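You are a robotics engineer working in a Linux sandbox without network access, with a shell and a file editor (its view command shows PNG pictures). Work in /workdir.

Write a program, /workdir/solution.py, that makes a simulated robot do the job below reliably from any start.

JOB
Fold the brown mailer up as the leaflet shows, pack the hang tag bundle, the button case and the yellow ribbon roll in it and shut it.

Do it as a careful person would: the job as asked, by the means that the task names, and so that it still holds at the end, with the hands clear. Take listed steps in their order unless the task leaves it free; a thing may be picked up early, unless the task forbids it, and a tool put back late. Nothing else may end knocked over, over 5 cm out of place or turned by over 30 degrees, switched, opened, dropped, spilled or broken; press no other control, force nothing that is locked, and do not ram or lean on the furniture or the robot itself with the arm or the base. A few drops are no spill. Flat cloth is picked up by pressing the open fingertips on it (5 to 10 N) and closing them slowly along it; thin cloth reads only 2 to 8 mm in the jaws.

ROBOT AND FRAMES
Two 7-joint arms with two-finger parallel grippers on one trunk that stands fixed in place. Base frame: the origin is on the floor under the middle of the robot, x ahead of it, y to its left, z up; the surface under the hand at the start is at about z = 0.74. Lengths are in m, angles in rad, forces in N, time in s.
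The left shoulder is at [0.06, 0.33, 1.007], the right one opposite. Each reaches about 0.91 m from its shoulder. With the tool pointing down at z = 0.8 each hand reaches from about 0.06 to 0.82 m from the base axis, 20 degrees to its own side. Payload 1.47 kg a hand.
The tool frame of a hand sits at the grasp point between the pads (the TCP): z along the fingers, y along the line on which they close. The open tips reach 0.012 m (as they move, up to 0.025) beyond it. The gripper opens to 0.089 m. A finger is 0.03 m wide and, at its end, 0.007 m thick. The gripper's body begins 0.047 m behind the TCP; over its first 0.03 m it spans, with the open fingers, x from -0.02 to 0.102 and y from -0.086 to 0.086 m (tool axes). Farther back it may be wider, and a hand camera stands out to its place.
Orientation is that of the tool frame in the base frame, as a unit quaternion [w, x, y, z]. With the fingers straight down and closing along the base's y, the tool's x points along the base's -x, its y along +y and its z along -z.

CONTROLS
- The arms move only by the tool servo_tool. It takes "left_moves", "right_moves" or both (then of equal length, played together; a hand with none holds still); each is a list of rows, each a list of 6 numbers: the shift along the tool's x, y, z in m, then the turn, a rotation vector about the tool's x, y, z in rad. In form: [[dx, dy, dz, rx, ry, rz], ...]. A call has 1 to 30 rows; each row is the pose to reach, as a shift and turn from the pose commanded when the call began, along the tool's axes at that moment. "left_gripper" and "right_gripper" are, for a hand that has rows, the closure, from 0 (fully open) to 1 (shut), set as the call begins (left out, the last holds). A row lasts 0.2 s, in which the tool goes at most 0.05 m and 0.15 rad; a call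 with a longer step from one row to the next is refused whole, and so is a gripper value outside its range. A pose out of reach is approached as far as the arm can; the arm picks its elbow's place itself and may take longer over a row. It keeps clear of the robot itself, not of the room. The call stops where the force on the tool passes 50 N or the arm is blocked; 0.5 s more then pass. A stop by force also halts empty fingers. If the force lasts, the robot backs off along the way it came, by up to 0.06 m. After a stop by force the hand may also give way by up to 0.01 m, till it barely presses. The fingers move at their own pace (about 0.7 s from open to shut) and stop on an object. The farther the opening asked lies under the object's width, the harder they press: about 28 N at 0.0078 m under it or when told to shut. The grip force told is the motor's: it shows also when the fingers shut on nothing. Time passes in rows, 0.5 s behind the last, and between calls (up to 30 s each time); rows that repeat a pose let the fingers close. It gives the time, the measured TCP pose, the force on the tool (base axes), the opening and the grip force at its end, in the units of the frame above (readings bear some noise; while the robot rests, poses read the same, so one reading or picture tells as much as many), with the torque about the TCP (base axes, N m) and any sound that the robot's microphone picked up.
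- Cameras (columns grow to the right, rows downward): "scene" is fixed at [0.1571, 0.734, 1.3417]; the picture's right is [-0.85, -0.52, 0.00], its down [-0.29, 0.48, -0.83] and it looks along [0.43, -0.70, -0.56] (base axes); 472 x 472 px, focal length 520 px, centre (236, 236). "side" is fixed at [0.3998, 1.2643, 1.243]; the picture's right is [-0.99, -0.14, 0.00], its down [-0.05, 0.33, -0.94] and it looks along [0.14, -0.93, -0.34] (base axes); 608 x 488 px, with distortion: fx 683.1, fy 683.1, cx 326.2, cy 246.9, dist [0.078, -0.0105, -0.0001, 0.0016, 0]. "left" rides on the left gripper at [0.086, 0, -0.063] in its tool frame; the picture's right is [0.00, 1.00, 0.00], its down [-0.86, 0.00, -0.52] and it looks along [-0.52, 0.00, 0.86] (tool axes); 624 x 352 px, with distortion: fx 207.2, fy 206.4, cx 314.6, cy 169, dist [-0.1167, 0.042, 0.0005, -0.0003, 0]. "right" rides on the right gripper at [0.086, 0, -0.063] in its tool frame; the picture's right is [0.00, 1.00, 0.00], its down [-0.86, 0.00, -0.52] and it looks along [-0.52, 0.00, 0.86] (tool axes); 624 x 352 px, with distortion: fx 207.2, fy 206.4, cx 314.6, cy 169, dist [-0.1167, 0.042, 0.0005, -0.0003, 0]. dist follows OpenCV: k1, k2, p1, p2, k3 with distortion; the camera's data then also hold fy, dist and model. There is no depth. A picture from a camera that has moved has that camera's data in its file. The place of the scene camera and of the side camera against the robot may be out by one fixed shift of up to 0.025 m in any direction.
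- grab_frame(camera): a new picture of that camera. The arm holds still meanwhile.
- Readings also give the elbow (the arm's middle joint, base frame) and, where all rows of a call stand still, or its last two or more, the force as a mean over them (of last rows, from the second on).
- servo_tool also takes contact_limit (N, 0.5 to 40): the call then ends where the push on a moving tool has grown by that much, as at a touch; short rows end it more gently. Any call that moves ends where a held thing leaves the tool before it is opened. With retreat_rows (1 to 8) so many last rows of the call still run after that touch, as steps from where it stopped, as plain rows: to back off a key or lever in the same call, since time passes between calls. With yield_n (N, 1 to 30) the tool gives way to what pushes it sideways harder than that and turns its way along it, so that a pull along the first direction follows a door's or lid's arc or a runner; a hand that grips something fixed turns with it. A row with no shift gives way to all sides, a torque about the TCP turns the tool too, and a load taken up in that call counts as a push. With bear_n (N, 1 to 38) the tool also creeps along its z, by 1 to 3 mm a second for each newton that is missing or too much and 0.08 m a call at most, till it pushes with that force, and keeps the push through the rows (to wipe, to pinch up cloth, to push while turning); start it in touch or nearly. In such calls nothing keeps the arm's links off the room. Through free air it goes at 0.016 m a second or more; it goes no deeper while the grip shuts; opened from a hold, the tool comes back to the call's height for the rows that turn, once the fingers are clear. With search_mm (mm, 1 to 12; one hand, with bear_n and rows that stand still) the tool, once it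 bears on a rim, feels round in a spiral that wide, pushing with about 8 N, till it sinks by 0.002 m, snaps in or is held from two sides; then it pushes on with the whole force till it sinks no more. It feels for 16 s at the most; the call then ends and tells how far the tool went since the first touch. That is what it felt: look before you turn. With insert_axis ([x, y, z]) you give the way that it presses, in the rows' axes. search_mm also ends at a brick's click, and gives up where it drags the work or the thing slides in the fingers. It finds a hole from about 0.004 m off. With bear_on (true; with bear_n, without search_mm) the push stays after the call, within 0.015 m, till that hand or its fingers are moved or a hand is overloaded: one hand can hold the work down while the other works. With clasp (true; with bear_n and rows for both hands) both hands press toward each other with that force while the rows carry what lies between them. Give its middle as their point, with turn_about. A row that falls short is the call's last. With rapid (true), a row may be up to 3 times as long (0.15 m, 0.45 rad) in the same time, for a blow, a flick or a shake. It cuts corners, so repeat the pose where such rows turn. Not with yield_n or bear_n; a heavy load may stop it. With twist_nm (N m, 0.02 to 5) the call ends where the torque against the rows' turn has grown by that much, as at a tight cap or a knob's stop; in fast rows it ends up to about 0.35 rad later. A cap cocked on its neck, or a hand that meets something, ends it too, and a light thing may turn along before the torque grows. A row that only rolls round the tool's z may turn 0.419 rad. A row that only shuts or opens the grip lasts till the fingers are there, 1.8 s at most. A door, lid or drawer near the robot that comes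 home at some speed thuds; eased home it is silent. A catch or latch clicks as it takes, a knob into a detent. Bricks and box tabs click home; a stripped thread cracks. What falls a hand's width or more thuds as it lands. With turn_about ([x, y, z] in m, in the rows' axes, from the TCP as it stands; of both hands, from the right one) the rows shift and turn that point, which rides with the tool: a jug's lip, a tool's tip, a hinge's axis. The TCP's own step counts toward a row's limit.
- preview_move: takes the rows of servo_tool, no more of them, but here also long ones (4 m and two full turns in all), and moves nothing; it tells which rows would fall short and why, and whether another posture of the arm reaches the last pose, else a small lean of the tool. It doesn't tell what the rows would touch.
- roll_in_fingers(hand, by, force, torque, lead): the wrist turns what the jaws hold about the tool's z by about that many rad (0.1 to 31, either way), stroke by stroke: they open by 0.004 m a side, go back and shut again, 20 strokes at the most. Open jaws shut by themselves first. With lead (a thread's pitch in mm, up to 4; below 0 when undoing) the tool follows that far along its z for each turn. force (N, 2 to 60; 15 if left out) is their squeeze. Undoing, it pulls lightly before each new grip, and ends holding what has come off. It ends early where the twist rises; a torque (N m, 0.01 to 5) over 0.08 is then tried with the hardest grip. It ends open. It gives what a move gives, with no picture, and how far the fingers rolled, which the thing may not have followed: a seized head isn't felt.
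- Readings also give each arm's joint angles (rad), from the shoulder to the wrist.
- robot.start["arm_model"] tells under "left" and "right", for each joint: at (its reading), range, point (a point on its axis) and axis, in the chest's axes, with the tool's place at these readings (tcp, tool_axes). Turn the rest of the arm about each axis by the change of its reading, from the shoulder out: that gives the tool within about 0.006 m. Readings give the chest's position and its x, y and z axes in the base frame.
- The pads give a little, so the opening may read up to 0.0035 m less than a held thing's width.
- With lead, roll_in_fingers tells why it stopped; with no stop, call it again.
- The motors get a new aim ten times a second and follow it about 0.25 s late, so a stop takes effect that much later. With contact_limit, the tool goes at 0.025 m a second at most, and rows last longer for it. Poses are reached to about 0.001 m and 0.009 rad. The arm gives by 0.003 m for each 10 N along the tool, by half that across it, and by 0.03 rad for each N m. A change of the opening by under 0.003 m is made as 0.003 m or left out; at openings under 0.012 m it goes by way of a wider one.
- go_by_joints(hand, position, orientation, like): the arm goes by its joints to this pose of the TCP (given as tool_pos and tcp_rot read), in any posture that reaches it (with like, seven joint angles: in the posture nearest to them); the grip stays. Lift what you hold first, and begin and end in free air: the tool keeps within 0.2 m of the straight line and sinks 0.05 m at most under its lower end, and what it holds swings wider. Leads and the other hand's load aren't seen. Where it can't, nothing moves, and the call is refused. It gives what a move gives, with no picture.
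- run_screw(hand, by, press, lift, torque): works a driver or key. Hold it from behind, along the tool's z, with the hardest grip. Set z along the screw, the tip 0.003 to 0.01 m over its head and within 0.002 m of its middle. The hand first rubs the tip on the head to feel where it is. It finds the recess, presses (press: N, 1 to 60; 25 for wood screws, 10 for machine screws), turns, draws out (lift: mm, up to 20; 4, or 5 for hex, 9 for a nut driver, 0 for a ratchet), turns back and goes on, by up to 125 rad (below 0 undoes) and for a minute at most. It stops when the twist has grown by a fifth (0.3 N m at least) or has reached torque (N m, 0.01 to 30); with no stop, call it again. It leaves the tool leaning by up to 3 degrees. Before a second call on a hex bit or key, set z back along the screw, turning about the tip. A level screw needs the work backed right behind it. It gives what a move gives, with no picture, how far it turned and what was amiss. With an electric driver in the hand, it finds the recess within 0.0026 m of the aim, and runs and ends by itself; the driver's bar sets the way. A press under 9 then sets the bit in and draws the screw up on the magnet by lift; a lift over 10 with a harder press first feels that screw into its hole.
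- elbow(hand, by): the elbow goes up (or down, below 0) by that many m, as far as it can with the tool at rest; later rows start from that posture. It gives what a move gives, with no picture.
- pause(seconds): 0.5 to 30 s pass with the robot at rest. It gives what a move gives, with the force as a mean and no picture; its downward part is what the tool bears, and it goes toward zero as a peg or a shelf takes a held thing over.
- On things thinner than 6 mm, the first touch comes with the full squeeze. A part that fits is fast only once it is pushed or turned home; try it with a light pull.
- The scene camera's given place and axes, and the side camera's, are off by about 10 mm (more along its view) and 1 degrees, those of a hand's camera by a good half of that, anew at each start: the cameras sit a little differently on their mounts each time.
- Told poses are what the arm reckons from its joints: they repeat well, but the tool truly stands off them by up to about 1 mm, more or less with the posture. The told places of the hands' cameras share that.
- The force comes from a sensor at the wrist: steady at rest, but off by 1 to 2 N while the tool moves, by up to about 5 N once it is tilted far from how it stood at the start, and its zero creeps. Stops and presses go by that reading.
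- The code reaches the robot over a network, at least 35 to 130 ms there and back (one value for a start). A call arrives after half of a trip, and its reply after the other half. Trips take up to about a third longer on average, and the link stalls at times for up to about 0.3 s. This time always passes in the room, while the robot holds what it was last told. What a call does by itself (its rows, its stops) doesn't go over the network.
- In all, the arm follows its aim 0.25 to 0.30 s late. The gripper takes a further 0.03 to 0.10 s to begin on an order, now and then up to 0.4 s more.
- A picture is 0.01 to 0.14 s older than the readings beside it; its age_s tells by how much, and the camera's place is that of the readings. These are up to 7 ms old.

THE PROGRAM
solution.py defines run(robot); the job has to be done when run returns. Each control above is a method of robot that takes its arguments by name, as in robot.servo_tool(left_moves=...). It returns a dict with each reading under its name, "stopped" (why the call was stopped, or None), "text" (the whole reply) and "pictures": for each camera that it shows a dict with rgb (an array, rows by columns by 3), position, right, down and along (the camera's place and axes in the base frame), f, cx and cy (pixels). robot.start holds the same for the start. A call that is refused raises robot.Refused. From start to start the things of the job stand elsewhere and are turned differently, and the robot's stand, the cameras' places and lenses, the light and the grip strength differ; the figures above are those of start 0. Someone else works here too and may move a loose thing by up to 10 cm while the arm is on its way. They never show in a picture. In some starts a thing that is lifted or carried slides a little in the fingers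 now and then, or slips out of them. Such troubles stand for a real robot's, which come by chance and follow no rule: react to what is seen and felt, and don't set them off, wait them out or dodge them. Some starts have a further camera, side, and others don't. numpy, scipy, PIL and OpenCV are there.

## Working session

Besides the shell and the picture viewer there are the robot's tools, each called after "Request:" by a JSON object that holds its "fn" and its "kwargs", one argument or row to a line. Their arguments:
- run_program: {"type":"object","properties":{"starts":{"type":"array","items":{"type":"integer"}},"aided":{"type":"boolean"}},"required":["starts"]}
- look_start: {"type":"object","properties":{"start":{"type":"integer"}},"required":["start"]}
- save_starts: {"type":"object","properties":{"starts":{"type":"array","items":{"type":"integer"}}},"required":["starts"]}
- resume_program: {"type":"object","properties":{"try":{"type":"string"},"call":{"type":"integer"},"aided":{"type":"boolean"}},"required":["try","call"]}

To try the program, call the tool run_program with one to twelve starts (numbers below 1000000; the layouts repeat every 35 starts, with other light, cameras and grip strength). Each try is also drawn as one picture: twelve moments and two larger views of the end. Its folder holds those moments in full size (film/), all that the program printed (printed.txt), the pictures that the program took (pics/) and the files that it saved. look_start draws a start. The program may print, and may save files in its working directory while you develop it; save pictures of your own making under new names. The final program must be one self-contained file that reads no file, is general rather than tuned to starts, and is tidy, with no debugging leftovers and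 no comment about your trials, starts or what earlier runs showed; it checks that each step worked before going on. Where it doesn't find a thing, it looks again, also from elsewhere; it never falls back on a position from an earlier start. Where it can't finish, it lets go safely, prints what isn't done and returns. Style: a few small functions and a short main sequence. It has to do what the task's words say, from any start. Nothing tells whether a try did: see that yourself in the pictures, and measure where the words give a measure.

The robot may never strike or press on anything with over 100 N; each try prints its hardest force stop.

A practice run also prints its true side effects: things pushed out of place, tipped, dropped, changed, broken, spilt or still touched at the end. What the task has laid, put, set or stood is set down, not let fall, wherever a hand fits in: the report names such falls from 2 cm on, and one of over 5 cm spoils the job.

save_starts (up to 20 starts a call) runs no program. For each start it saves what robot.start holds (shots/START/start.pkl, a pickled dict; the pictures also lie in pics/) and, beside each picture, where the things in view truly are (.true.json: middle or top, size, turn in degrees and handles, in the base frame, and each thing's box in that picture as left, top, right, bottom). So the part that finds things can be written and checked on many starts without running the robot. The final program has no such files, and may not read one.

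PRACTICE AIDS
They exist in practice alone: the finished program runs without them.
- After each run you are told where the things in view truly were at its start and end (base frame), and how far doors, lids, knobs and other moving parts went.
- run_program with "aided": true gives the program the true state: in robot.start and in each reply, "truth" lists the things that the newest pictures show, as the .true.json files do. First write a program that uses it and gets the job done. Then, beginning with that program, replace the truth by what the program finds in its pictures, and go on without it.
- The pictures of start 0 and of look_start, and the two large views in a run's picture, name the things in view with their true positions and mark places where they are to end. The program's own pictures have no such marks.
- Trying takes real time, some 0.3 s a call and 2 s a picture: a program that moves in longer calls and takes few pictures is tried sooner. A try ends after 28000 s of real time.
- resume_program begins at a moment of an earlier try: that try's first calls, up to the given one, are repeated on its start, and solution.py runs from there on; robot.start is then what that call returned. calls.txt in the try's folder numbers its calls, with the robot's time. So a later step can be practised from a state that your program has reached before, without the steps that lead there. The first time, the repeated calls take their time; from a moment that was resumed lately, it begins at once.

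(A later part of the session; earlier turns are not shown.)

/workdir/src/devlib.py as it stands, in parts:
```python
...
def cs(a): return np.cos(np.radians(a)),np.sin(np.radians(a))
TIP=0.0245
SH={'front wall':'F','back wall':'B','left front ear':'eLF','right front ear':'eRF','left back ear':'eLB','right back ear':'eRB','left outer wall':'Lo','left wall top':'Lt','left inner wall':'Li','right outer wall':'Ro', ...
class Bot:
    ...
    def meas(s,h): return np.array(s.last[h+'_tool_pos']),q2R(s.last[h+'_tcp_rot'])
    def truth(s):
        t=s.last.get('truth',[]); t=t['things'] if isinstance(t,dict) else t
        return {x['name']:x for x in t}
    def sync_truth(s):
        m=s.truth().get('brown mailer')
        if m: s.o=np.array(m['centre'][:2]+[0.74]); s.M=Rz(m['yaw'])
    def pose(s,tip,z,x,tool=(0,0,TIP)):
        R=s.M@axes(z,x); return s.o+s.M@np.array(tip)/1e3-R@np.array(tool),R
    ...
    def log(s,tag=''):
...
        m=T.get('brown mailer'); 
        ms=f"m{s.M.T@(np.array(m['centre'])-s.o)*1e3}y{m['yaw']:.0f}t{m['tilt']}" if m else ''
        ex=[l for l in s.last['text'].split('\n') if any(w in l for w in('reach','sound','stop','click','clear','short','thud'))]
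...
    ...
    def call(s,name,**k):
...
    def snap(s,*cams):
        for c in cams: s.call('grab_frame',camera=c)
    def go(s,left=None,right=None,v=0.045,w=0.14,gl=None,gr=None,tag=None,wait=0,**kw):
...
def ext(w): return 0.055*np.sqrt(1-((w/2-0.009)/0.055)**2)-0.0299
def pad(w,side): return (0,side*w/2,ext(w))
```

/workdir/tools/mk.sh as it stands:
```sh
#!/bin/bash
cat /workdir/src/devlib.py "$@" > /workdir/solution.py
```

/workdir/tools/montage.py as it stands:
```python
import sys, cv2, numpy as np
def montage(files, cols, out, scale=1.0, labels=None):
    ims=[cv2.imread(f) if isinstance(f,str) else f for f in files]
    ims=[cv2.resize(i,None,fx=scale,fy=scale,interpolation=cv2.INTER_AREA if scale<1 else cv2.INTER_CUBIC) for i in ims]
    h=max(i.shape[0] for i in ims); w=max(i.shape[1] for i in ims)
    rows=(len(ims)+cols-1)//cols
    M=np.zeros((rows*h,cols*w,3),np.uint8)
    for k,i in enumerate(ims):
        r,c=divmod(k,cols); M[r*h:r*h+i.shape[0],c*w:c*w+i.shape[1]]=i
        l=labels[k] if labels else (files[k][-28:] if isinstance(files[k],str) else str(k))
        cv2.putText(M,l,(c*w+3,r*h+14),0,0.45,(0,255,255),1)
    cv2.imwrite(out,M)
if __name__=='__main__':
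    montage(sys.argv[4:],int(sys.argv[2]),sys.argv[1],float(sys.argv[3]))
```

```bash
cd /workdir; cat > exp/e6.py <<'E'
def run(robot):
    b=Bot(robot); D=(0,0,-1); C=(0,-1,0); A=(0,1,0)
    H=(0.0,-0.3,-1); TH=(0.015,0,ext(0.089))
    b.go(b.pose((-100,40,160),D,(1,0,0)),b.pose((200,-130,160),D,C),gl=0,gr=1)
    b.go(b.pose((0,50,60),H,A,TH))
    b.go(b.pose((0,50,8),H,A,TH))
    b.go(b.pose((0,50,0),H,A,TH),v=0.003,tag='press',wait=1)
    b.go(b.pose((0,15,0),H,A,TH),v=0.015,tag='drag',wait=1)
    b.go(b.pose((0,-25,0),H,A,TH),v=0.005,tag='drag',wait=1)
    b.go(b.pose((0,-25,20),H,A,TH),tag='up')
    b.sync_truth()
    H=(0.0,-0.45,-1)
    b.go(b.pose((-30,35,10),H,A,TH))
    b.go(b.pose((-30,35,-2),H,A,TH),v=0.004,tag='hold')
    X=45; Z=(0,1,-1); C=(-1,0,0); T=(0,0.005,TIP)
    b.go(right=b.pose((X,-150,60),Z,C,T))
    b.go(right=b.pose((X,-135,-25),Z,C,T))
    b.go(right=b.pose((X,-112,-25),Z,C,T),v=0.01,tag='under')
    def P(a,L=53): c,s=cs(a); return b.pose((X,-59-L*c-1.5*s,1.5+L*s-1.5*c),Z,C,T)
    b.go(right=P(-3),v=0.01,tag='0',wait=2)
    for a in (5,10,15,20,30,45,60):
        b.go(right=P(a),v=0.01,tag=f'a{a}',wait=2)
        if a in(20,45,60): b.go(right=[P(k) for k in range(a-10,-6,-10)],v=0.01,tag='rel',wait=2)
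    b.snap('side')
E
tools/mk.sh exp/e6.py
```

```text
(no output)
```

Request:
{"fn": "run_program", "kwargs": {
  "starts": [33],
  "aided": true
}}

```text
start 33: the program ran to its end; ended at 39 s after 24 calls; force stops 0; side effects: trims box is still touched; picture: runs/013_start33/film.png
truly, at the start (base frame, m): brown mailer middle [0.428, -0.004, 0.741], turned -92.0 degrees; hang tag bundle middle [0.49, -0.325, 0.748], turned -37.0 degrees; brown mailer inside top [0.432, -0.005, 0.743], turned -92.0 degrees; button case middle [0.498, 0.416, 0.748], turned 152.0 degrees; yellow ribbon roll middle [0.59, -0.217, 0.748], turned -40.0 degrees; brown mailer left wall top middle [0.434, 0.155, 0.741], turned to 0.0 degrees (shut 90.0, open 0.0); brown mailer left outer wall middle [0.433, 0.12, 0.741], turned to -0.0 degrees (shut 90.0, open 0.0); brown mailer left inner wall middle [0.435, 0.19, 0.741], turned to 0.0 degrees (shut 90.0, open 0.0); brown mailer left back ear middle [0.521, 0.108, 0.741], turned to 0.0 degrees (shut 90.0, open 0.0); brown mailer left front ear middle [0.343, 0.115, 0.741], turned to -0.0 degrees (shut 90.0, open 0.0); brown mailer right inner wall middle [0.42, -0.198, 0.741], turned to 0.0 degrees (shut 90.0, open 0.0); brown mailer right wall top middle [0.421, -0.164, 0.741], turned to 0.0 degrees (shut 90.0, open 0.0); brown mailer back wall middle [0.518, -0.008, 0.741], turned to -0.0 degrees (shut 90.0, open 0.0); brown mailer right outer wall middle [0.423, -0.129, 0.741], turned to -0.0 degrees (shut 90.0, open 0.0); brown mailer front wall middle [0.337, -0.001, 0.741], turned to 0.0 degrees (shut 90.0, open 0.0); brown mailer left lid wing middle [0.612, 0.094, 0.741], turned to 0.0 degrees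 (shut 90.0, open 0.0)
truly, at the end (base frame, m): brown mailer middle [0.388, -0.005, 0.741], turned -89.0 degrees; hang tag bundle middle [0.49, -0.325, 0.748], turned -37.0 degrees; brown mailer inside top [0.392, -0.005, 0.743], turned -89.0 degrees; button case middle [0.498, 0.416, 0.748], turned 152.0 degrees; yellow ribbon roll middle [0.59, -0.217, 0.748], turned -40.0 degrees; brown mailer front wall middle [0.298, -0.007, 0.748], turned to 12.2 degrees (shut 90.0, open 0.0); brown mailer back wall middle [0.478, -0.003, 0.741], turned to 0.0 degrees (shut 90.0, open 0.0); brown mailer right front ear middle [0.301, -0.123, 0.748], turned to 0.3 degrees (shut 90.0, open 0.0); brown mailer left outer wall middle [0.385, 0.12, 0.742], turned to 0.7 degrees (shut 90.0, open 0.0); brown mailer left back ear middle [0.475, 0.113, 0.742], turned to 0.1 degrees (shut 90.0, open 0.0); brown mailer left wall top middle [0.385, 0.155, 0.742], turned to -0.0 degrees (shut 90.0, open 0.0); brown mailer left front ear middle [0.297, 0.109, 0.748], turned to 0.2 degrees (shut 90.0, open 0.0); brown mailer right outer wall middle [0.39, -0.13, 0.742], turned to 0.2 degrees (shut 90.0, open 0.0); brown mailer lid middle [0.567, -0.002, 0.742], turned to 0.0 degrees (shut 90.0, open 0.0); brown mailer right back ear middle [0.479, -0.12, 0.742], turned to 0.0 degrees (shut 90.0, open 0.0); brown mailer left inner wall middle [0.384, 0.189, 0.743], turned to 0.0 degrees (shut 90.0, open 0.0)
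truly, parts that move: brown mailer left wall top turns from 90 (shut) to 0 (open) degrees: 0 at the start, 0 to 0 on the way, -0 at the end; brown mailer left outer wall turns from 90 (shut) to 0 (open) degrees: -0 at the start, -0 to 1.1 on the way, 0.7 at the end; brown mailer left inner wall turns from 90 (shut) to 0 (open) degrees: 0 at the start, 0 to 0 on the way, 0 at the end; brown mailer left back ear turns from 90 (shut) to 0 (open) degrees: 0 at the start, 0 to 0.1 on the way, 0.1 at the end; brown mailer left front ear turns from 90 (shut) to 0 (open) degrees: -0 at the start, -0 to 0.2 on the way, 0.2 at the end; brown mailer right inner wall turns from 90 (shut) to 0 (open) degrees: 0 at the start, 0 to 0 on the way, 0 at the end; brown mailer right wall top turns from 90 (shut) to 0 (open) degrees: 0 at the start, 0 to 0 on the way, -0 at the end; brown mailer back wall turns from 90 (shut) to 0 (open) degrees: -0 at the start, -0 to 7.5 on the way, 0 at the end
#4 press| l[ 0.  32.7 -4.7]F[-1.2 -2.1  6.1]w89 r[ 200.  -130.4  160.1]F[ 0.  -0.3  0. ]w0 m[1. 0. 1.]y-92t0 
#5 drag| l[ 0.1 -1.1 -4.8]F[-0.2  2.3  6.4]w89 r[ 200.  -130.3  160.1]F[ 0.1 -0.2  0.1]w0 m[  1.7 -20.    1. ]y-92t0 
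#6 drag| l[  0.3 -41.2  -5. ]F[-0.1  2.6  6.2]w89 r[ 200.  -130.3  160.1]F[ 0.1 -0.1  0.1]w0 m[  1.7 -50.    1. ]y-92t0 
#7 up| l[ -0.3 -43.6  12.4]F[-0.1 -0.   0.1]w89 r[ 200.  -130.2  160.1]F[0.2 0.1 0. ]w0 m[  1.7 -50.    1. ]y-92t0 
#9 hold| l[-29.5  16.4  -2.5]F[-2.6 -3.9 11.5]w89 r[198.2 -80.4 160.2]F[0.3 0.  0.1]w0 m[0. 0. 1.]y-92t0 
#11 | l[-29.2  16.7  -2.5]F[-1.4 -3.3 10.5]w89 r[  44.6 -143.5   -2.9]F[ 1.9 -1.3 -0.9]w0 m[0. 0. 1.]y-92t0  right hand out of reach, approached as far as the arm can: row 2 (row 2: the arm would meet the robot's body; short by 0.026 m and 0.0 rad)
#12 under| l[-29.2  16.8  -2.6]F[-1.8 -3.3 10.9]w89 r[  44.9 -142.4   -3.9]F[ 1.7 -1.2 -0.7]w0 m[0. 0. 1.]y-92t0  right hand out of reach, approached as far as the arm can: row 1 (row 1: the arm would meet the robot's body; short by 0.008 m and 0.0 rad)
#13 0| l[-29.1  19.2  -2.5]F[-0.5  1.3  8.2]w89 r[  45.4 -117.2   -6.9]F[ 3.7 -6.  -1. ]w0 m[0.9 4.  1. ]y-91t0 F1.6
#14 a5| l[-29.2  19.4  -2.2]F[-1.   1.1  8.9]w89 r[  45.5 -116.8    0.4]F[ 3.6 -5.1 -2.1]w0 m[0.9 4.  2. ]y-91t1 B0.8 F5.7
#15 a10| l[-29.   19.7  -2.1]F[-1.1  1.1  9.9]w89 r[  45.6 -116.3    5. ]F[ 3.  -4.  -2.5]w0 m[0.9 4.  3. ]y-91t2 B1.9 F6.6
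#16 a15| l[-29.   20.   -1.6]F[-1.   1.2 10.6]w89 r[  45.8 -115.3    9.5]F[ 3.4 -5.8 -2.2]w0 m[0.8 5.  5. ]y-91t3 B3.0 F7.8
#17 a20| l[-29.2  20.   -1.1]F[-1.2  1.  11.3]w89 r[  45.7 -114.7   13.8]F[ 3.2 -5.5 -2.5]w0 m[0.8 5.  6. ]y-91t4 B4.0 F8.9
#18 rel| l[-29.3  19.6  -2.6]F[-0.7  1.8  8.2]w89 r[  45.3 -116.4   -4. ]F[ 3.5 -4.5 -1.6]w0 m[0.8 5.  1. ]y-91t0 F4.0
#19 a30| l[-29.2  21.2  -0.4]F[-0.9  1.7 11.8]w89 r[  45.6 -111.6   22.1]F[ 4.  -7.7 -2.3]w0 m[0.8 6.  7. ]y-91t6 B5.7 F11.7 Lo0.7
#20 a45| l[-29.7  24.    0.2]F[-1.5  5.2 11.3]w89 r[  46.2 -104.8   32.9]F[  5.6 -10.1  -1.4]w0 m[ 0.7 10.   9. ]y-90t7 B7.5 F16.7 Lo1.1
#21 rel| l[-30.   20.6  -2.5]F[-0.7  2.7  7.5]w89 r[  44.8 -115.2   -7.7]F[ 1.4 -1.5 -0.3]w0 m[0.8 7.  1. ]y-90t0 F1.9 Lo0.8
#22 a60| l[-30.6  24.   -0.6]F[-2.1  5.7 10.1]w90 r[ 46.4 -93.6  41.6]F[ 4.9 -6.7 -1.8]w0 m[-0.5 13.   7. ]y-89t5 B5.3 F32.9 Lo0.7
#23 rel| l[-30.1  20.3  -2.8]F[-1.4  2.4  7.8]w89 r[  44.7 -115.4   -3.1]F[ 1.7 -1.  -0.9]w0 m[ 0.7 10.   1. ]y-89t0 F12.2 Lo0.7
```

```bash
cd /workdir; cat > exp/e7.py <<'E'
def run(robot):
    b=Bot(robot); D=(0,0,-1); A=(0,1,0)
    H=(0.0,-0.45,-1); TH=(0.015,0,ext(0.089))
    X=45; Z=(0,1,-1); C=(-1,0,0); T=(0,0.005,TIP)
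    b.go(b.pose((-30,25,15),H,A,TH),b.pose((X,-126,0),Z,C,T))
    b.go(b.pose((-30,12,10),H,A,TH))
    b.go(b.pose((-30,10,-3),H,A,TH),v=0.004,tag='hold')
    def P(a,L=50): c,s=cs(a); return b.pose((X,-59-L*c-1.5*s,1.5+L*s-1.5*c),Z,C,T)
    b.go(right=P(3),v=0.01,tag='0',wait=2)
    r=10
    for a in (30,45,60,75,90,105,120,135):
        b.go(right=[P(k) for k in range(r,a+1,5)],v=0.01,tag=f'a{a}',wait=2)
        r=max(5,a-60)
        b.go(right=[P(k) for k in range(a-15,r-1,-15)]+[P(r)],v=0.02,tag='rel',wait=2)
    b.call('pause',seconds=10); b.log('pause')
    b.snap('side')
E
tools/mk.sh exp/e7.py
```

```text
(no output)
```

Request:
{"fn": "resume_program", "kwargs": {
  "try": "013_start33",
  "call": 23,
  "aided": true
}}

```text
start 33: the program ran to its end; ended at 98 s after 22 calls; force stops 0; side effects: trims box is still touched; trims box front is still touched; picture: runs/014_start33/film.png
truly, at the start (base frame, m): brown mailer middle [0.428, -0.004, 0.741], turned -92.0 degrees; hang tag bundle middle [0.49, -0.325, 0.748], turned -37.0 degrees; brown mailer inside top [0.432, -0.005, 0.743], turned -92.0 degrees; button case middle [0.498, 0.416, 0.748], turned 152.0 degrees; yellow ribbon roll middle [0.59, -0.217, 0.748], turned -40.0 degrees; brown mailer left wall top middle [0.434, 0.155, 0.741], turned to 0.0 degrees (shut 90.0, open 0.0); brown mailer left outer wall middle [0.433, 0.12, 0.741], turned to -0.0 degrees (shut 90.0, open 0.0); brown mailer left inner wall middle [0.435, 0.19, 0.741], turned to 0.0 degrees (shut 90.0, open 0.0); brown mailer left back ear middle [0.521, 0.108, 0.741], turned to 0.0 degrees (shut 90.0, open 0.0); brown mailer left front ear middle [0.343, 0.115, 0.741], turned to -0.0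 degrees (shut 90.0, open 0.0); brown mailer right inner wall middle [0.42, -0.198, 0.741], turned to 0.0 degrees (shut 90.0, open 0.0); brown mailer right wall top middle [0.421, -0.164, 0.741], turned to 0.0 degrees (shut 90.0, open 0.0); brown mailer back wall middle [0.518, -0.008, 0.741], turned to -0.0 degrees (shut 90.0, open 0.0); brown mailer right outer wall middle [0.423, -0.129, 0.741], turned to -0.0 degrees (shut 90.0, open 0.0); brown mailer front wall middle [0.337, -0.001, 0.741], turned to 0.0 degrees (shut 90.0, open 0.0); brown mailer left lid wing middle [0.612, 0.094, 0.741], turned to 0.0 degrees (shut 90.0, open 0.0)
truly, at the end (base frame, m): brown mailer middle [0.389, -0.007, 0.741], turned -88.0 degrees; hang tag bundle middle [0.49, -0.325, 0.748], turned -37.0 degrees; brown mailer inside top [0.393, -0.007, 0.743], turned -88.0 degrees; button case middle [0.498, 0.416, 0.748], turned 152.0 degrees; yellow ribbon roll middle [0.59, -0.217, 0.748], turned -40.0 degrees; brown mailer front wall middle [0.323, -0.009, 0.772], turned to 75.3 degrees (shut 90.0, open 0.0); brown mailer right front ear middle [0.327, -0.125, 0.771], turned to 0.2 degrees (shut 90.0, open 0.0); brown mailer left outer wall middle [0.385, 0.118, 0.742], turned to 0.2 degrees (shut 90.0, open 0.0); brown mailer back wall middle [0.48, -0.004, 0.741], turned to 0.0 degrees (shut 90.0, open 0.0); brown mailer left front ear middle [0.319, 0.107, 0.771], turned to 0.0 degrees (shut 90.0, open 0.0); brown mailer left back ear middle [0.475, 0.113, 0.742], turned to 0.1 degrees (shut 90.0, open 0.0); brown mailer left wall top middle [0.384, 0.153, 0.742], turned to -0.0 degrees (shut 90.0, open 0.0); brown mailer right outer wall middle [0.394, -0.132, 0.742], turned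 to 0.0 degrees (shut 90.0, open 0.0); brown mailer right wall top middle [0.395, -0.166, 0.742], turned to -0.0 degrees (shut 90.0, open 0.0); brown mailer left inner wall middle [0.383, 0.187, 0.742], turned to -0.0 degrees (shut 90.0, open 0.0); brown mailer right back ear middle [0.483, -0.12, 0.742], turned to 0.0 degrees (shut 90.0, open 0.0)
truly, parts that move: brown mailer left wall top turns from 90 (shut) to 0 (open) degrees: 0 at the start, 0 to 0 on the way, -0 at the end; brown mailer left outer wall turns from 90 (shut) to 0 (open) degrees: -0 at the start, -0 to 1.1 on the way, 0.2 at the end; brown mailer left inner wall turns from 90 (shut) to 0 (open) degrees: 0 at the start, 0 to 0 on the way, -0 at the end; brown mailer left back ear turns from 90 (shut) to 0 (open) degrees: 0 at the start, 0 to 0.1 on the way, 0.1 at the end; brown mailer left front ear turns from 90 (shut) to 0 (open) degrees: -0 at the start, -0 to 0.2 on the way, 0 at the end; brown mailer right inner wall turns from 90 (shut) to 0 (open) degrees: 0 at the start, 0 to 0 on the way, 0 at the end; brown mailer right wall top turns from 90 (shut) to 0 (open) degrees: 0 at the start, 0 to 0 on the way, -0 at the end; brown mailer back wall turns from 90 (shut) to 0 (open) degrees: -0 at the start, -0 to 7.5 on the way, 0 at the end
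#3 hold| l[-29.7 -10.4  -2.8]F[-5.6 -4.7 21.1]w89 r[  45.1 -130.5   -3.2]F[ 1.9 -1.3 -0.9]w0 m[-0. -1.  1.]y-89t0 F12.2 Lo0.6
#4 0| l[-28.8  -9.6  -2.9]F[-3.2 -2.8 19.7]w89 r[  45.1 -114.    -1. ]F[ 1.9 -4.4 -1.7]w0 m[ 1. -0.  1.]y-88t0 F19.9
#5 a30| l[-28.6  -9.4  -2.9]F[-2.8 -2.6 19.6]w89 r[  45.6 -107.5   20.9]F[ 3.  -3.2 -4.3]w0 m[ 1. -0.  1.]y-88t0 F39.0
#6 rel| l[-28.5  -9.4  -2.9]F[-2.6 -2.4 19.4]w89 r[  44.6 -113.     0.7]F[ 1.1 -2.6 -1.6]w0 m[ 1. -0.  1.]y-88t0 F21.7
#7 a45| l[-28.3  -9.1  -2.9]F[-2.1 -2.6 19.6]w89 r[ 45.8 -99.4  31.6]F[ 2.4 -2.7 -4.6]w0 m[1. 1. 1.]y-88t0 F51.0
#8 rel| l[-28.3  -9.1  -2.9]F[-1.8 -2.4 19.5]w89 r[  44.8 -113.     0.7]F[ 1.8 -1.1 -0.5]w0 m[1. 1. 1.]y-88t0 F22.9
#9 a60| l[-28.3  -9.   -2.9]F[-1.6 -2.  19.2]w89 r[ 45.3 -90.4  39.4]F[ 1.6 -3.7 -3.6]w0 m[1. 1. 1.]y-88t0 F62.2
#10 rel| l[-28.3  -9.   -2.9]F[-1.5 -1.9 19.2]w89 r[  44.7 -113.2    0.9]F[ 1.7 -1.3 -0.8]w0 m[1. 1. 1.]y-88t0 F29.3
#11 a75| l[-28.3  -8.9  -2.9]F[-1.7 -1.8 19.1]w89 r[ 45.3 -78.1  45.2]F[ 1.  -3.9 -3. ]w0 m[1. 1. 1.]y-88t0 F74.7
#12 rel| l[-28.3  -8.8  -2.9]F[-1.7 -1.8 19.1]w89 r[  45.1 -111.2    9.1]F[ 1.6 -1.3 -0.8]w0 m[1. 1. 1.]y-88t0 F36.0
#13 a90| l[-28.3  -8.8  -2.9]F[-1.8 -1.6 18.7]w89 r[ 45.2 -64.7  48. ]F[ 2.4 -3.7  0. ]w0 m[2. 1. 1.]y-88t0 F87.4
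#14 rel| l[-28.3  -8.8  -2.9]F[-1.8 -1.7 18.9]w89 r[  44.8 -107.1   22.1]F[ 1.7 -1.1 -0.8]w0 m[2. 1. 1.]y-88t0 F42.9
#15 a105| l[-28.3  -8.7  -3. ]F[-1.8 -1.4 18.8]w89 r[ 44.6 -52.7  46.6]F[ 2.1 -4.8 -0.1]w0 m[2. 1. 1.]y-88t0 F100.2
#16 rel| l[-28.3  -8.7  -3. ]F[-1.9 -1.6 18.8]w89 r[ 45.4 -99.6  32.5]F[ 1.8 -1.6 -1. ]w0 m[2. 1. 1.]y-88t0 F50.9
#17 a120| l[-28.4  -8.7  -3. ]F[-2.  -1.5 18.7]w90 r[ 44.3 -39.6  42.6]F[ 1.3 -3.5  1.9]w0 m[2. 1. 1.]y-88t0 F115.9
#18 rel| l[-28.3  -8.7  -3. ]F[-2.  -1.4 18.7]w90 r[ 45.3 -89.3  40.2]F[ 1.8 -1.6 -0.7]w0 m[2. 1. 1.]y-88t0 F62.9
#19 a135| l[-28.4  -8.6  -3. ]F[-1.9 -1.2 18.6]w90 r[ 44.3 -29.2  35.2]F[ 0.2 -3.2  2.2]w0 m[2. 1. 1.]y-88t0 F131.3
#20 rel| l[-28.4  -8.6  -3. ]F[-2.  -1.3 18.6]w90 r[ 45.8 -77.5  46.3]F[ 2.2 -1.9 -0.6]w0 m[2. 1. 1.]y-88t0 F75.3
#21 pause| l[-28.4  -8.6  -3. ]F[-1.9 -1.1 18.3]w90 r[ 45.7 -77.5  46.3]F[ 2.2 -1.8 -1. ]w0 m[2. 1. 1.]y-88t0 F75.3
```

```bash
cd /workdir; cat >> src/devlib.py <<'E'
def short(b,h,F0=0):
    T=b.truth(); a=' '.join(f"{SH[n[13:]]}{t['now']:.1f}" for n,t in sorted(T.items()) if 'now' in t and abs(t['now'])>0.7)
    return f"{b.M.T@b.last[h+'_wrist_force']-F0} {a}"
def at(b,h,T):
    p,R=b.meas(h); return b.M.T@(p+R@np.array(T)-b.o)*1e3
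def force(b,h): return b.M.T@b.last[h+'_wrist_force']
E
cat > exp/e8.py <<'E'
def run(robot):
    b=Bot(robot); D=(0,0,-1); C=(-1,0,0); A=(0,1,0)
    H=(0.0,-0.45,-1); TH=(0.015,0,ext(0.089))
    b.go(b.pose((-100,40,160),D,(1,0,0)),b.pose((200,-60,160),D,C),gl=0,gr=1)
    b.go(b.pose((0,5,40),H,A,TH))
    b.go(b.pose((0,5,10),H,A,TH))
    b.go(b.pose((0,3,-4),H,A,TH),v=0.004,tag='hold')
    for name,Z,T,p in [('flat',D,(0,0,TIP),(190,10)),('corner',(0.3,0,-1),(0.015,0,TIP),(200,10)),('outer',(0,0.3,-1),(0,-0.005,TIP),(190,10))]:
        if name=='corner': Z=(-0.3,0,-1); T=(-0.015,0,TIP)
        b.go(right=b.pose((*p,10),Z,C,T),wait=2); F0=force(b,'right')
        b.go(right=b.pose((*p,0),Z,C,T),v=0.005); 
        b.go(right=b.pose((p[0]-25,p[1],0),Z,C,T),v=0.005); print(name,at(b,'right',T),short(b,'right',F0),b.truth()['brown mailer']['centre'])
        b.go(right=b.pose((p[0]-25,p[1],15),Z,C,T))
    b.go(right=b.pose((150,-130,40),D,C),gr=0.5)
    X=35; T=pad(0.045,-1)
    for al,z0,d in [(5,0,3),(5,0,5),(15,1.0,3),(15,1.0,5)]:
        c,s=cs(al); Z=(0,s,-c)
        b.go(right=b.pose((X,-132,15),Z,C,T),wait=2); F0=force(b,'right')
        b.go(right=b.pose((X,-128,z0),Z,C,T),v=0.005)
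        b.go(right=b.pose((X,-110,z0),Z,C,T),v=0.002,contact_limit=2.5)
        y=at(b,'right',T)[1]; print('al',al,z0,d,'touch',at(b,'right',T),short(b,'right',F0))
        for h in (0,2,5,9,13):
            b.go(right=b.pose((X,y+d+h*h/126,z0+h),Z,C,T),v=0.003,wait=1); print(' ',at(b,'right',T),short(b,'right',F0))
        b.go(right=b.pose((X,y-8,z0+13),Z,C,T))
E
tools/mk.sh exp/e8.py
```

```text
(no output)
```

Request:
{"fn": "run_program", "kwargs": {
  "starts": [33],
  "aided": true
}}

```text
start 33: the program ran to its end; ended at 72 s after 53 calls; force stops 0; side effects: trims box is still touched; picture: runs/015_start33/film.png
truly, at the start (base frame, m): brown mailer middle [0.428, -0.004, 0.741], turned -92.0 degrees; hang tag bundle middle [0.49, -0.325, 0.748], turned -37.0 degrees; brown mailer inside top [0.432, -0.005, 0.743], turned -92.0 degrees; button case middle [0.498, 0.416, 0.748], turned 152.0 degrees; yellow ribbon roll middle [0.59, -0.217, 0.748], turned -40.0 degrees; brown mailer left wall top middle [0.434, 0.155, 0.741], turned to 0.0 degrees (shut 90.0, open 0.0); brown mailer left outer wall middle [0.433, 0.12, 0.741], turned to -0.0 degrees (shut 90.0, open 0.0); brown mailer left inner wall middle [0.435, 0.19, 0.741], turned to 0.0 degrees (shut 90.0, open 0.0); brown mailer left back ear middle [0.521, 0.108, 0.741], turned to 0.0 degrees (shut 90.0, open 0.0); brown mailer left front ear middle [0.343, 0.115, 0.741], turned to -0.0 degrees (shut 90.0, open 0.0); brown mailer right inner wall middle [0.42, -0.198, 0.741], turned to 0.0 degrees (shut 90.0, open 0.0); brown mailer right wall top middle [0.421, -0.164, 0.741], turned to 0.0 degrees (shut 90.0, open 0.0); brown mailer back wall middle [0.518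, -0.008, 0.741], turned to -0.0 degrees (shut 90.0, open 0.0); brown mailer right outer wall middle [0.423, -0.129, 0.741], turned to -0.0 degrees (shut 90.0, open 0.0); brown mailer front wall middle [0.337, -0.001, 0.741], turned to 0.0 degrees (shut 90.0, open 0.0); brown mailer left lid wing middle [0.612, 0.094, 0.741], turned to 0.0 degrees (shut 90.0, open 0.0)
truly, at the end (base frame, m): brown mailer middle [0.444, -0.005, 0.741], turned -91.0 degrees; hang tag bundle middle [0.49, -0.325, 0.748], turned -37.0 degrees; brown mailer inside top [0.448, -0.005, 0.743], turned -91.0 degrees; button case middle [0.498, 0.416, 0.748], turned 152.0 degrees; yellow ribbon roll middle [0.59, -0.217, 0.748], turned -40.0 degrees; brown mailer front wall middle [0.354, -0.003, 0.742], turned to 0.6 degrees (shut 90.0, open 0.0); brown mailer right front ear middle [0.352, -0.119, 0.742], turned to 0.0 degrees (shut 90.0, open 0.0); brown mailer back wall middle [0.535, -0.007, 0.741], turned to -0.0 degrees (shut 90.0, open 0.0); brown mailer right outer wall middle [0.441, -0.13, 0.742], turned to 0.0 degrees (shut 90.0, open 0.0); brown mailer left outer wall middle [0.447, 0.12, 0.742], turned to 0.0 degrees (shut 90.0, open 0.0); brown mailer left front ear middle [0.357, 0.113, 0.742], turned to -0.0 degrees (shut 90.0, open 0.0); brown mailer right back ear middle [0.53, -0.124, 0.742], turned to 0.0 degrees (shut 90.0, open 0.0); brown mailer left back ear middle [0.536, 0.109, 0.742], turned to 0.0 degrees (shut 90.0, open 0.0); brown mailer right wall top middle [0.44, -0.165, 0.742], turned to -0.1 degrees (shut 90.0, open 0.0); brown mailer left wall top middle [0.448, 0.155, 0.742], turned to -0.0 degrees (shut 90.0, open 0.0); brown mailer right inner wall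 middle [0.439, -0.199, 0.741], turned to 0.1 degrees (shut 90.0, open 0.0)
truly, parts that move: brown mailer left wall top turns from 90 (shut) to 0 (open) degrees: 0 at the start, 0 to 0 on the way, -0 at the end; brown mailer left outer wall turns from 90 (shut) to 0 (open) degrees: -0 at the start, -0 to -0 on the way, 0 at the end; brown mailer left inner wall turns from 90 (shut) to 0 (open) degrees: 0 at the start, 0 to 0 on the way, 0 at the end; brown mailer left back ear turns from 90 (shut) to 0 (open) degrees: 0 at the start, 0 to 0 on the way, 0 at the end; brown mailer left front ear turns from 90 (shut) to 0 (open) degrees: -0 at the start, -0 to -0 on the way, -0 at the end; brown mailer right inner wall turns from 90 (shut) to 0 (open) degrees: 0 at the start, 0 to 0.2 on the way, 0.1 at the end; brown mailer right wall top turns from 90 (shut) to 0 (open) degrees: 0 at the start, -0.1 to 0 on the way, -0.1 at the end; brown mailer back wall turns from 90 (shut) to 0 (open) degrees: -0 at the start, -0 to -0 on the way, -0 at the end
#4 hold| l[  0.7 -14.2  -2.9]F[-3.3 -3.3 14.1]w89 r[200.1 -60.1 160.3]F[ 0.   0.  -0.1]w0 m[1. 0. 1.]y-92t0 
flat [166.4  11.    2.8] [ 6.1 -0.2  7.5]  [0.428, -0.005, 0.741]
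corner [176.8  11.5   2.4] [ 4.5 -0.3  7.6]  [0.428, -0.005, 0.741]
outer [167.3  12.1   2. ] [ 6.7 -0.4 10.6]  [0.428, -0.005, 0.741]
al 5 0 3 touch [  34.3 -121.     0.1] [ 0.1  0.  -0.2] 
  [  35.5 -118.3   -0. ] [ 0.4 -1.5  0.2] 
  [  35.6 -118.1    1.9] [-0.2 -0.6 -0.3] F1.1
  [  35.3 -118.4    5.1] [ 0.1  0.  -0.1] F1.3
  [  35.  -117.2    8.4] [-0.1 -0.1 -0.1] F1.3
  [  36.1 -117.    12.7] [ 0.1 -0.3  0.1] F1.3
al 5 0 5 touch [  35.6 -110.7    0.1] [ 0.5 -1.5  0.8] 
  [  35.7 -108.     0.3] [ 0.9 -4.3  1.2] 
  [  35.2 -105.6    2.4] [-0.1 -0.3  0. ] F1.0
  [  35.4 -105.5    4.7] [0.1 0.  0. ] F1.0
  [  35.  -105.2    8.2] [-0.   0.1  0.1] F1.0
  [  35.5 -104.8   13.1] [ 0.1  0.1 -0.1] F1.0
al 15 1.0 3 touch [  35.6 -110.4    0.6] [-0.4 -0.3  0.1] F1.0
  [  35.9 -108.8    0.4] [ 0.5 -2.4  1. ] F1.0
  [  35.2 -107.7    2.6] [ 0.  -0.1 -0.1] F1.0
  [  35.6 -107.4    5.3] [-0.1  0.1  0. ] F1.0
  [  35.3 -107.5    9.2] [-0.2 -0.1 -0.1] F1.0
  [  34.9 -106.2   13.6] [-0.1 -0.1 -0.2] F1.0
al 15 1.0 5 touch [  35.  -110.2    0.6] [ 0.3 -0.3  0. ] F1.0
  [  35.4 -107.8    0.8] [-0.4 -4.3  1.5] F1.0
  [  35.  -105.5    2.8] [ 0.3 -0.1 -0.1] 
  [  35.2 -105.6    5.1] [ 0.2 -0.1 -0.1] 
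  [  35.4 -105.1    9.2] [ 0.   0.  -0.4] 
  [  35.5 -103.8   13.8] [ 0.1 -0.2 -0.2]
```

```bash
cd /workdir && ls -la && cat src/devlib.py && cat exp/e8.py && cat tools/last.sh tools/mk.sh && ls runs runs/015* 
```

```text
total 48
drwxr-xr-x 10 agent agent 4096 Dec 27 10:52 .
drwxr-xr-x 22 root  root  4096 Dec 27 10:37 ..
drwxr-xr-x  2 agent agent 4096 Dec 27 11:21 exp
drwxr-xr-x  2 agent agent 4096 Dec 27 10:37 pics
drwxr-xr-x 15 agent agent 4096 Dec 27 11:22 runs
drwxr-xr-x 37 agent agent 4096 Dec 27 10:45 shots
-rw-r--r--  1 agent agent 6002 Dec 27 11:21 solution.py
drwxr-xr-x  2 agent agent 4096 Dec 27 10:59 src
drwxr-xr-x  3 agent agent 4096 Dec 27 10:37 start0
drwxr-xr-x  2 agent agent 4096 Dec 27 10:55 tools
drwxr-xr-x  2 agent agent 4096 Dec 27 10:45 view
import numpy as np
from scipy.spatial.transform import Rotation as Rot
np.set_printoptions(suppress=True,precision=1,linewidth=200)
def unit(v):
    v=np.asarray(v,float); return v/np.linalg.norm(v)
def q2R(q): return Rot.from_quat([q[1],q[2],q[3],q[0]]).as_matrix()
def Rz(a): return Rot.from_euler('z',a,degrees=True).as_matrix()
def axes(z,x):
    z=unit(z); x=unit(np.asarray(x,float)-z*np.dot(x,z)); return np.stack([x,np.cross(z,x),z],1)
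def cs(a): return np.cos(np.radians(a)),np.sin(np.radians(a))
TIP=0.0245
SH={'front wall':'F','back wall':'B','left front ear':'eLF','right front ear':'eRF','left back ear':'eLB','right back ear':'eRB','left outer wall':'Lo','left wall top':'Lt','left inner wall':'Li','right outer wall':'Ro','right wall top':'Rt','right inner wall':'Ri','lid':'lid','tuck flap':'tuck','left lid wing':'wL','right lid wing':'wR'}
class Bot:
    def __init__(s,robot):
        s.r=robot; s.last=robot.start
        s.cmd={h:s.meas(h) for h in('left','right')}
        s.sync_truth()
    def meas(s,h): return np.array(s.last[h+'_tool_pos']),q2R(s.last[h+'_tcp_rot'])
    def truth(s):
        t=s.last.get('truth',[]); t=t['things'] if isinstance(t,dict) else t
        return {x['name']:x for x in t}
    def sync_truth(s):
        m=s.truth().get('brown mailer')
        if m: s.o=np.array(m['centre'][:2]+[0.74]); s.M=Rz(m['yaw'])
    def pose(s,tip,z,x,tool=(0,0,TIP)):
        R=s.M@axes(z,x); return s.o+s.M@np.array(tip)/1e3-R@np.array(tool),R
    def tip(s,h):
        p,R=s.meas(h); return s.M.T@(p+R[:,2]*TIP-s.o)*1e3
    def log(s,tag=''):
        T=s.truth(); a=' '.join(f"{SH[n[13:]]}{t['now']:.1f}" for n,t in sorted(T.items()) if 'now' in t and abs(t['now'])>0.5)
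        m=T.get('brown mailer'); 
        ms=f"m{s.M.T@(np.array(m['centre'])-s.o)*1e3}y{m['yaw']:.0f}t{m['tilt']}" if m else ''
        ex=[l for l in s.last['text'].split('\n') if any(w in l for w in('reach','sound','stop','click','clear','short','thud'))]
        print(f"#{s.n} {tag}|",' '.join(f"{h[0]}{s.tip(h)}F{s.M.T@s.last[h+'_wrist_force']}w{s.last[h+'_gripper_width']*1e3:.0f}" for h in('left','right')),ms,a,*[e[:40] if e.startswith("stopped") else e for e in ex])
    n=0
    def call(s,name,**k):
        r=getattr(s.r,name)(**k); s.n+=1; s.last={**s.last,**r}; return r
    def snap(s,*cams):
        for c in cams: s.call('grab_frame',camera=c)
    def go(s,left=None,right=None,v=0.045,w=0.14,gl=None,gr=None,tag=None,wait=0,**kw):
        P={h:(p if isinstance(p,list) else [p]) for h,p in(('left',left),('right',right)) if p is not None}
        for h,g in(('left',gl),('right',gr)):
            if g is not None and h not in P: P[h]=[s.cmd[h]]
        n=max(map(len,P.values())); rows={h:[] for h in P}; cur=dict(s.cmd)
        for h in P: P[h]=P[h]+[P[h][-1]]*(n-len(P[h]))
        for i in range(n):
            d={h:(P[h][i][0]-cur[h][0],Rot.from_matrix(cur[h][1].T@P[h][i][1]).as_rotvec()) for h in P}
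            k=int(max(max(np.linalg.norm(a)/v,np.linalg.norm(b)/w) for a,b in d.values()))+1
            for h in P:
                rows[h]+=[(cur[h][0]+d[h][0]*j/k,cur[h][1]@Rot.from_rotvec(d[h][1]*j/k).as_matrix()) for j in range(1,k+1)]; cur[h]=P[h][i]
        for h in P: rows[h]+=[rows[h][-1]]*wait
        N=len(rows[h]); i=0
        while i<N:
            j=min(N,i+30)
            while any(np.linalg.norm(Rot.from_matrix(s.cmd[h][1].T@r[1]).as_rotvec())>2.5 for h in P for r in rows[h][i:j]): j-=1
            a=dict(kw)
            for h in P:
                p,R=s.cmd[h]
                a[h+'_moves']=[[*map(float,R.T@(q-p)),*map(float,Rot.from_matrix(R.T@Q).as_rotvec())] for q,Q in rows[h][i:j]]
            if gl is not None: a['left_gripper']=gl
            if gr is not None: a['right_gripper']=gr
            r=s.call('servo_tool',**a); i=j
            bad=r['stopped'] or 'out of reach' in r['text']
            for h in P: s.cmd[h]=s.meas(h) if bad or 'bear_n' in kw else rows[h][j-1]
            if bad: break
        if tag is not None or (bad and 'contact_limit' not in kw): s.log(tag or '')
        return not bad
def ext(w): return 0.055*np.sqrt(1-((w/2-0.009)/0.055)**2)-0.0299
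def pad(w,side): return (0,side*w/2,ext(w))
def short(b,h,F0=0):
    T=b.truth(); a=' '.join(f"{SH[n[13:]]}{t['now']:.1f}" for n,t in sorted(T.items()) if 'now' in t and abs(t['now'])>0.7)
    return f"{b.M.T@b.last[h+'_wrist_force']-F0} {a}"
def at(b,h,T):
    p,R=b.meas(h); return b.M.T@(p+R@np.array(T)-b.o)*1e3
def force(b,h): return b.M.T@b.last[h+'_wrist_force']
def run(robot):
    b=Bot(robot); D=(0,0,-1); C=(-1,0,0); A=(0,1,0)
    H=(0.0,-0.45,-1); TH=(0.015,0,ext(0.089))
    b.go(b.pose((-100,40,160),D,(1,0,0)),b.pose((200,-60,160),D,C),gl=0,gr=1)
    b.go(b.pose((0,5,40),H,A,TH))
    b.go(b.pose((0,5,10),H,A,TH))
    b.go(b.pose((0,3,-4),H,A,TH),v=0.004,tag='hold')
    for name,Z,T,p in [('flat',D,(0,0,TIP),(190,10)),('corner',(0.3,0,-1),(0.015,0,TIP),(200,10)),('outer',(0,0.3,-1),(0,-0.005,TIP),(190,10))]:
        if name=='corner': Z=(-0.3,0,-1); T=(-0.015,0,TIP)
        b.go(right=b.pose((*p,10),Z,C,T),wait=2); F0=force(b,'right')
        b.go(right=b.pose((*p,0),Z,C,T),v=0.005); 
        b.go(right=b.pose((p[0]-25,p[1],0),Z,C,T),v=0.005); print(name,at(b,'right',T),short(b,'right',F0),b.truth()['brown mailer']['centre'])
        b.go(right=b.pose((p[0]-25,p[1],15),Z,C,T))
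    b.go(right=b.pose((150,-130,40),D,C),gr=0.5)
    X=35; T=pad(0.045,-1)
    for al,z0,d in [(5,0,3),(5,0,5),(15,1.0,3),(15,1.0,5)]:
        c,s=cs(al); Z=(0,s,-c)
        b.go(right=b.pose((X,-132,15),Z,C,T),wait=2); F0=force(b,'right')
        b.go(right=b.pose((X,-128,z0),Z,C,T),v=0.005)
        b.go(right=b.pose((X,-110,z0),Z,C,T),v=0.002,contact_limit=2.5)
        y=at(b,'right',T)[1]; print('al',al,z0,d,'touch',at(b,'right',T),short(b,'right',F0))
        for h in (0,2,5,9,13):
            b.go(right=b.pose((X,y+d+h*h/126,z0+h),Z,C,T),v=0.003,wait=1); print(' ',at(b,'right',T),short(b,'right',F0))
        b.go(right=b.pose((X,y-8,z0+13),Z,C,T))
#!/bin/bash
# montage of the pictures of the last run: cols scale [filter]
cd /workdir; d=runs/$(ls runs | tail -1); python3 tools/montage.py view/a.png $1 $2 $(ls $d/pics/*.png | grep -v /000_ | grep -E "${3:-.}")
#!/bin/bash
cat /workdir/src/devlib.py "$@" > /workdir/solution.py
runs:
003_start0
004_start0
005_start33
006_start33
007_start33
008_start33
009_start33
010_start33
011_start33
012_start33
013_start33
014_start33
015_start33

runs/015_start33:
calls.txt
film
film.png
pics
printed.txt
solution.py
```

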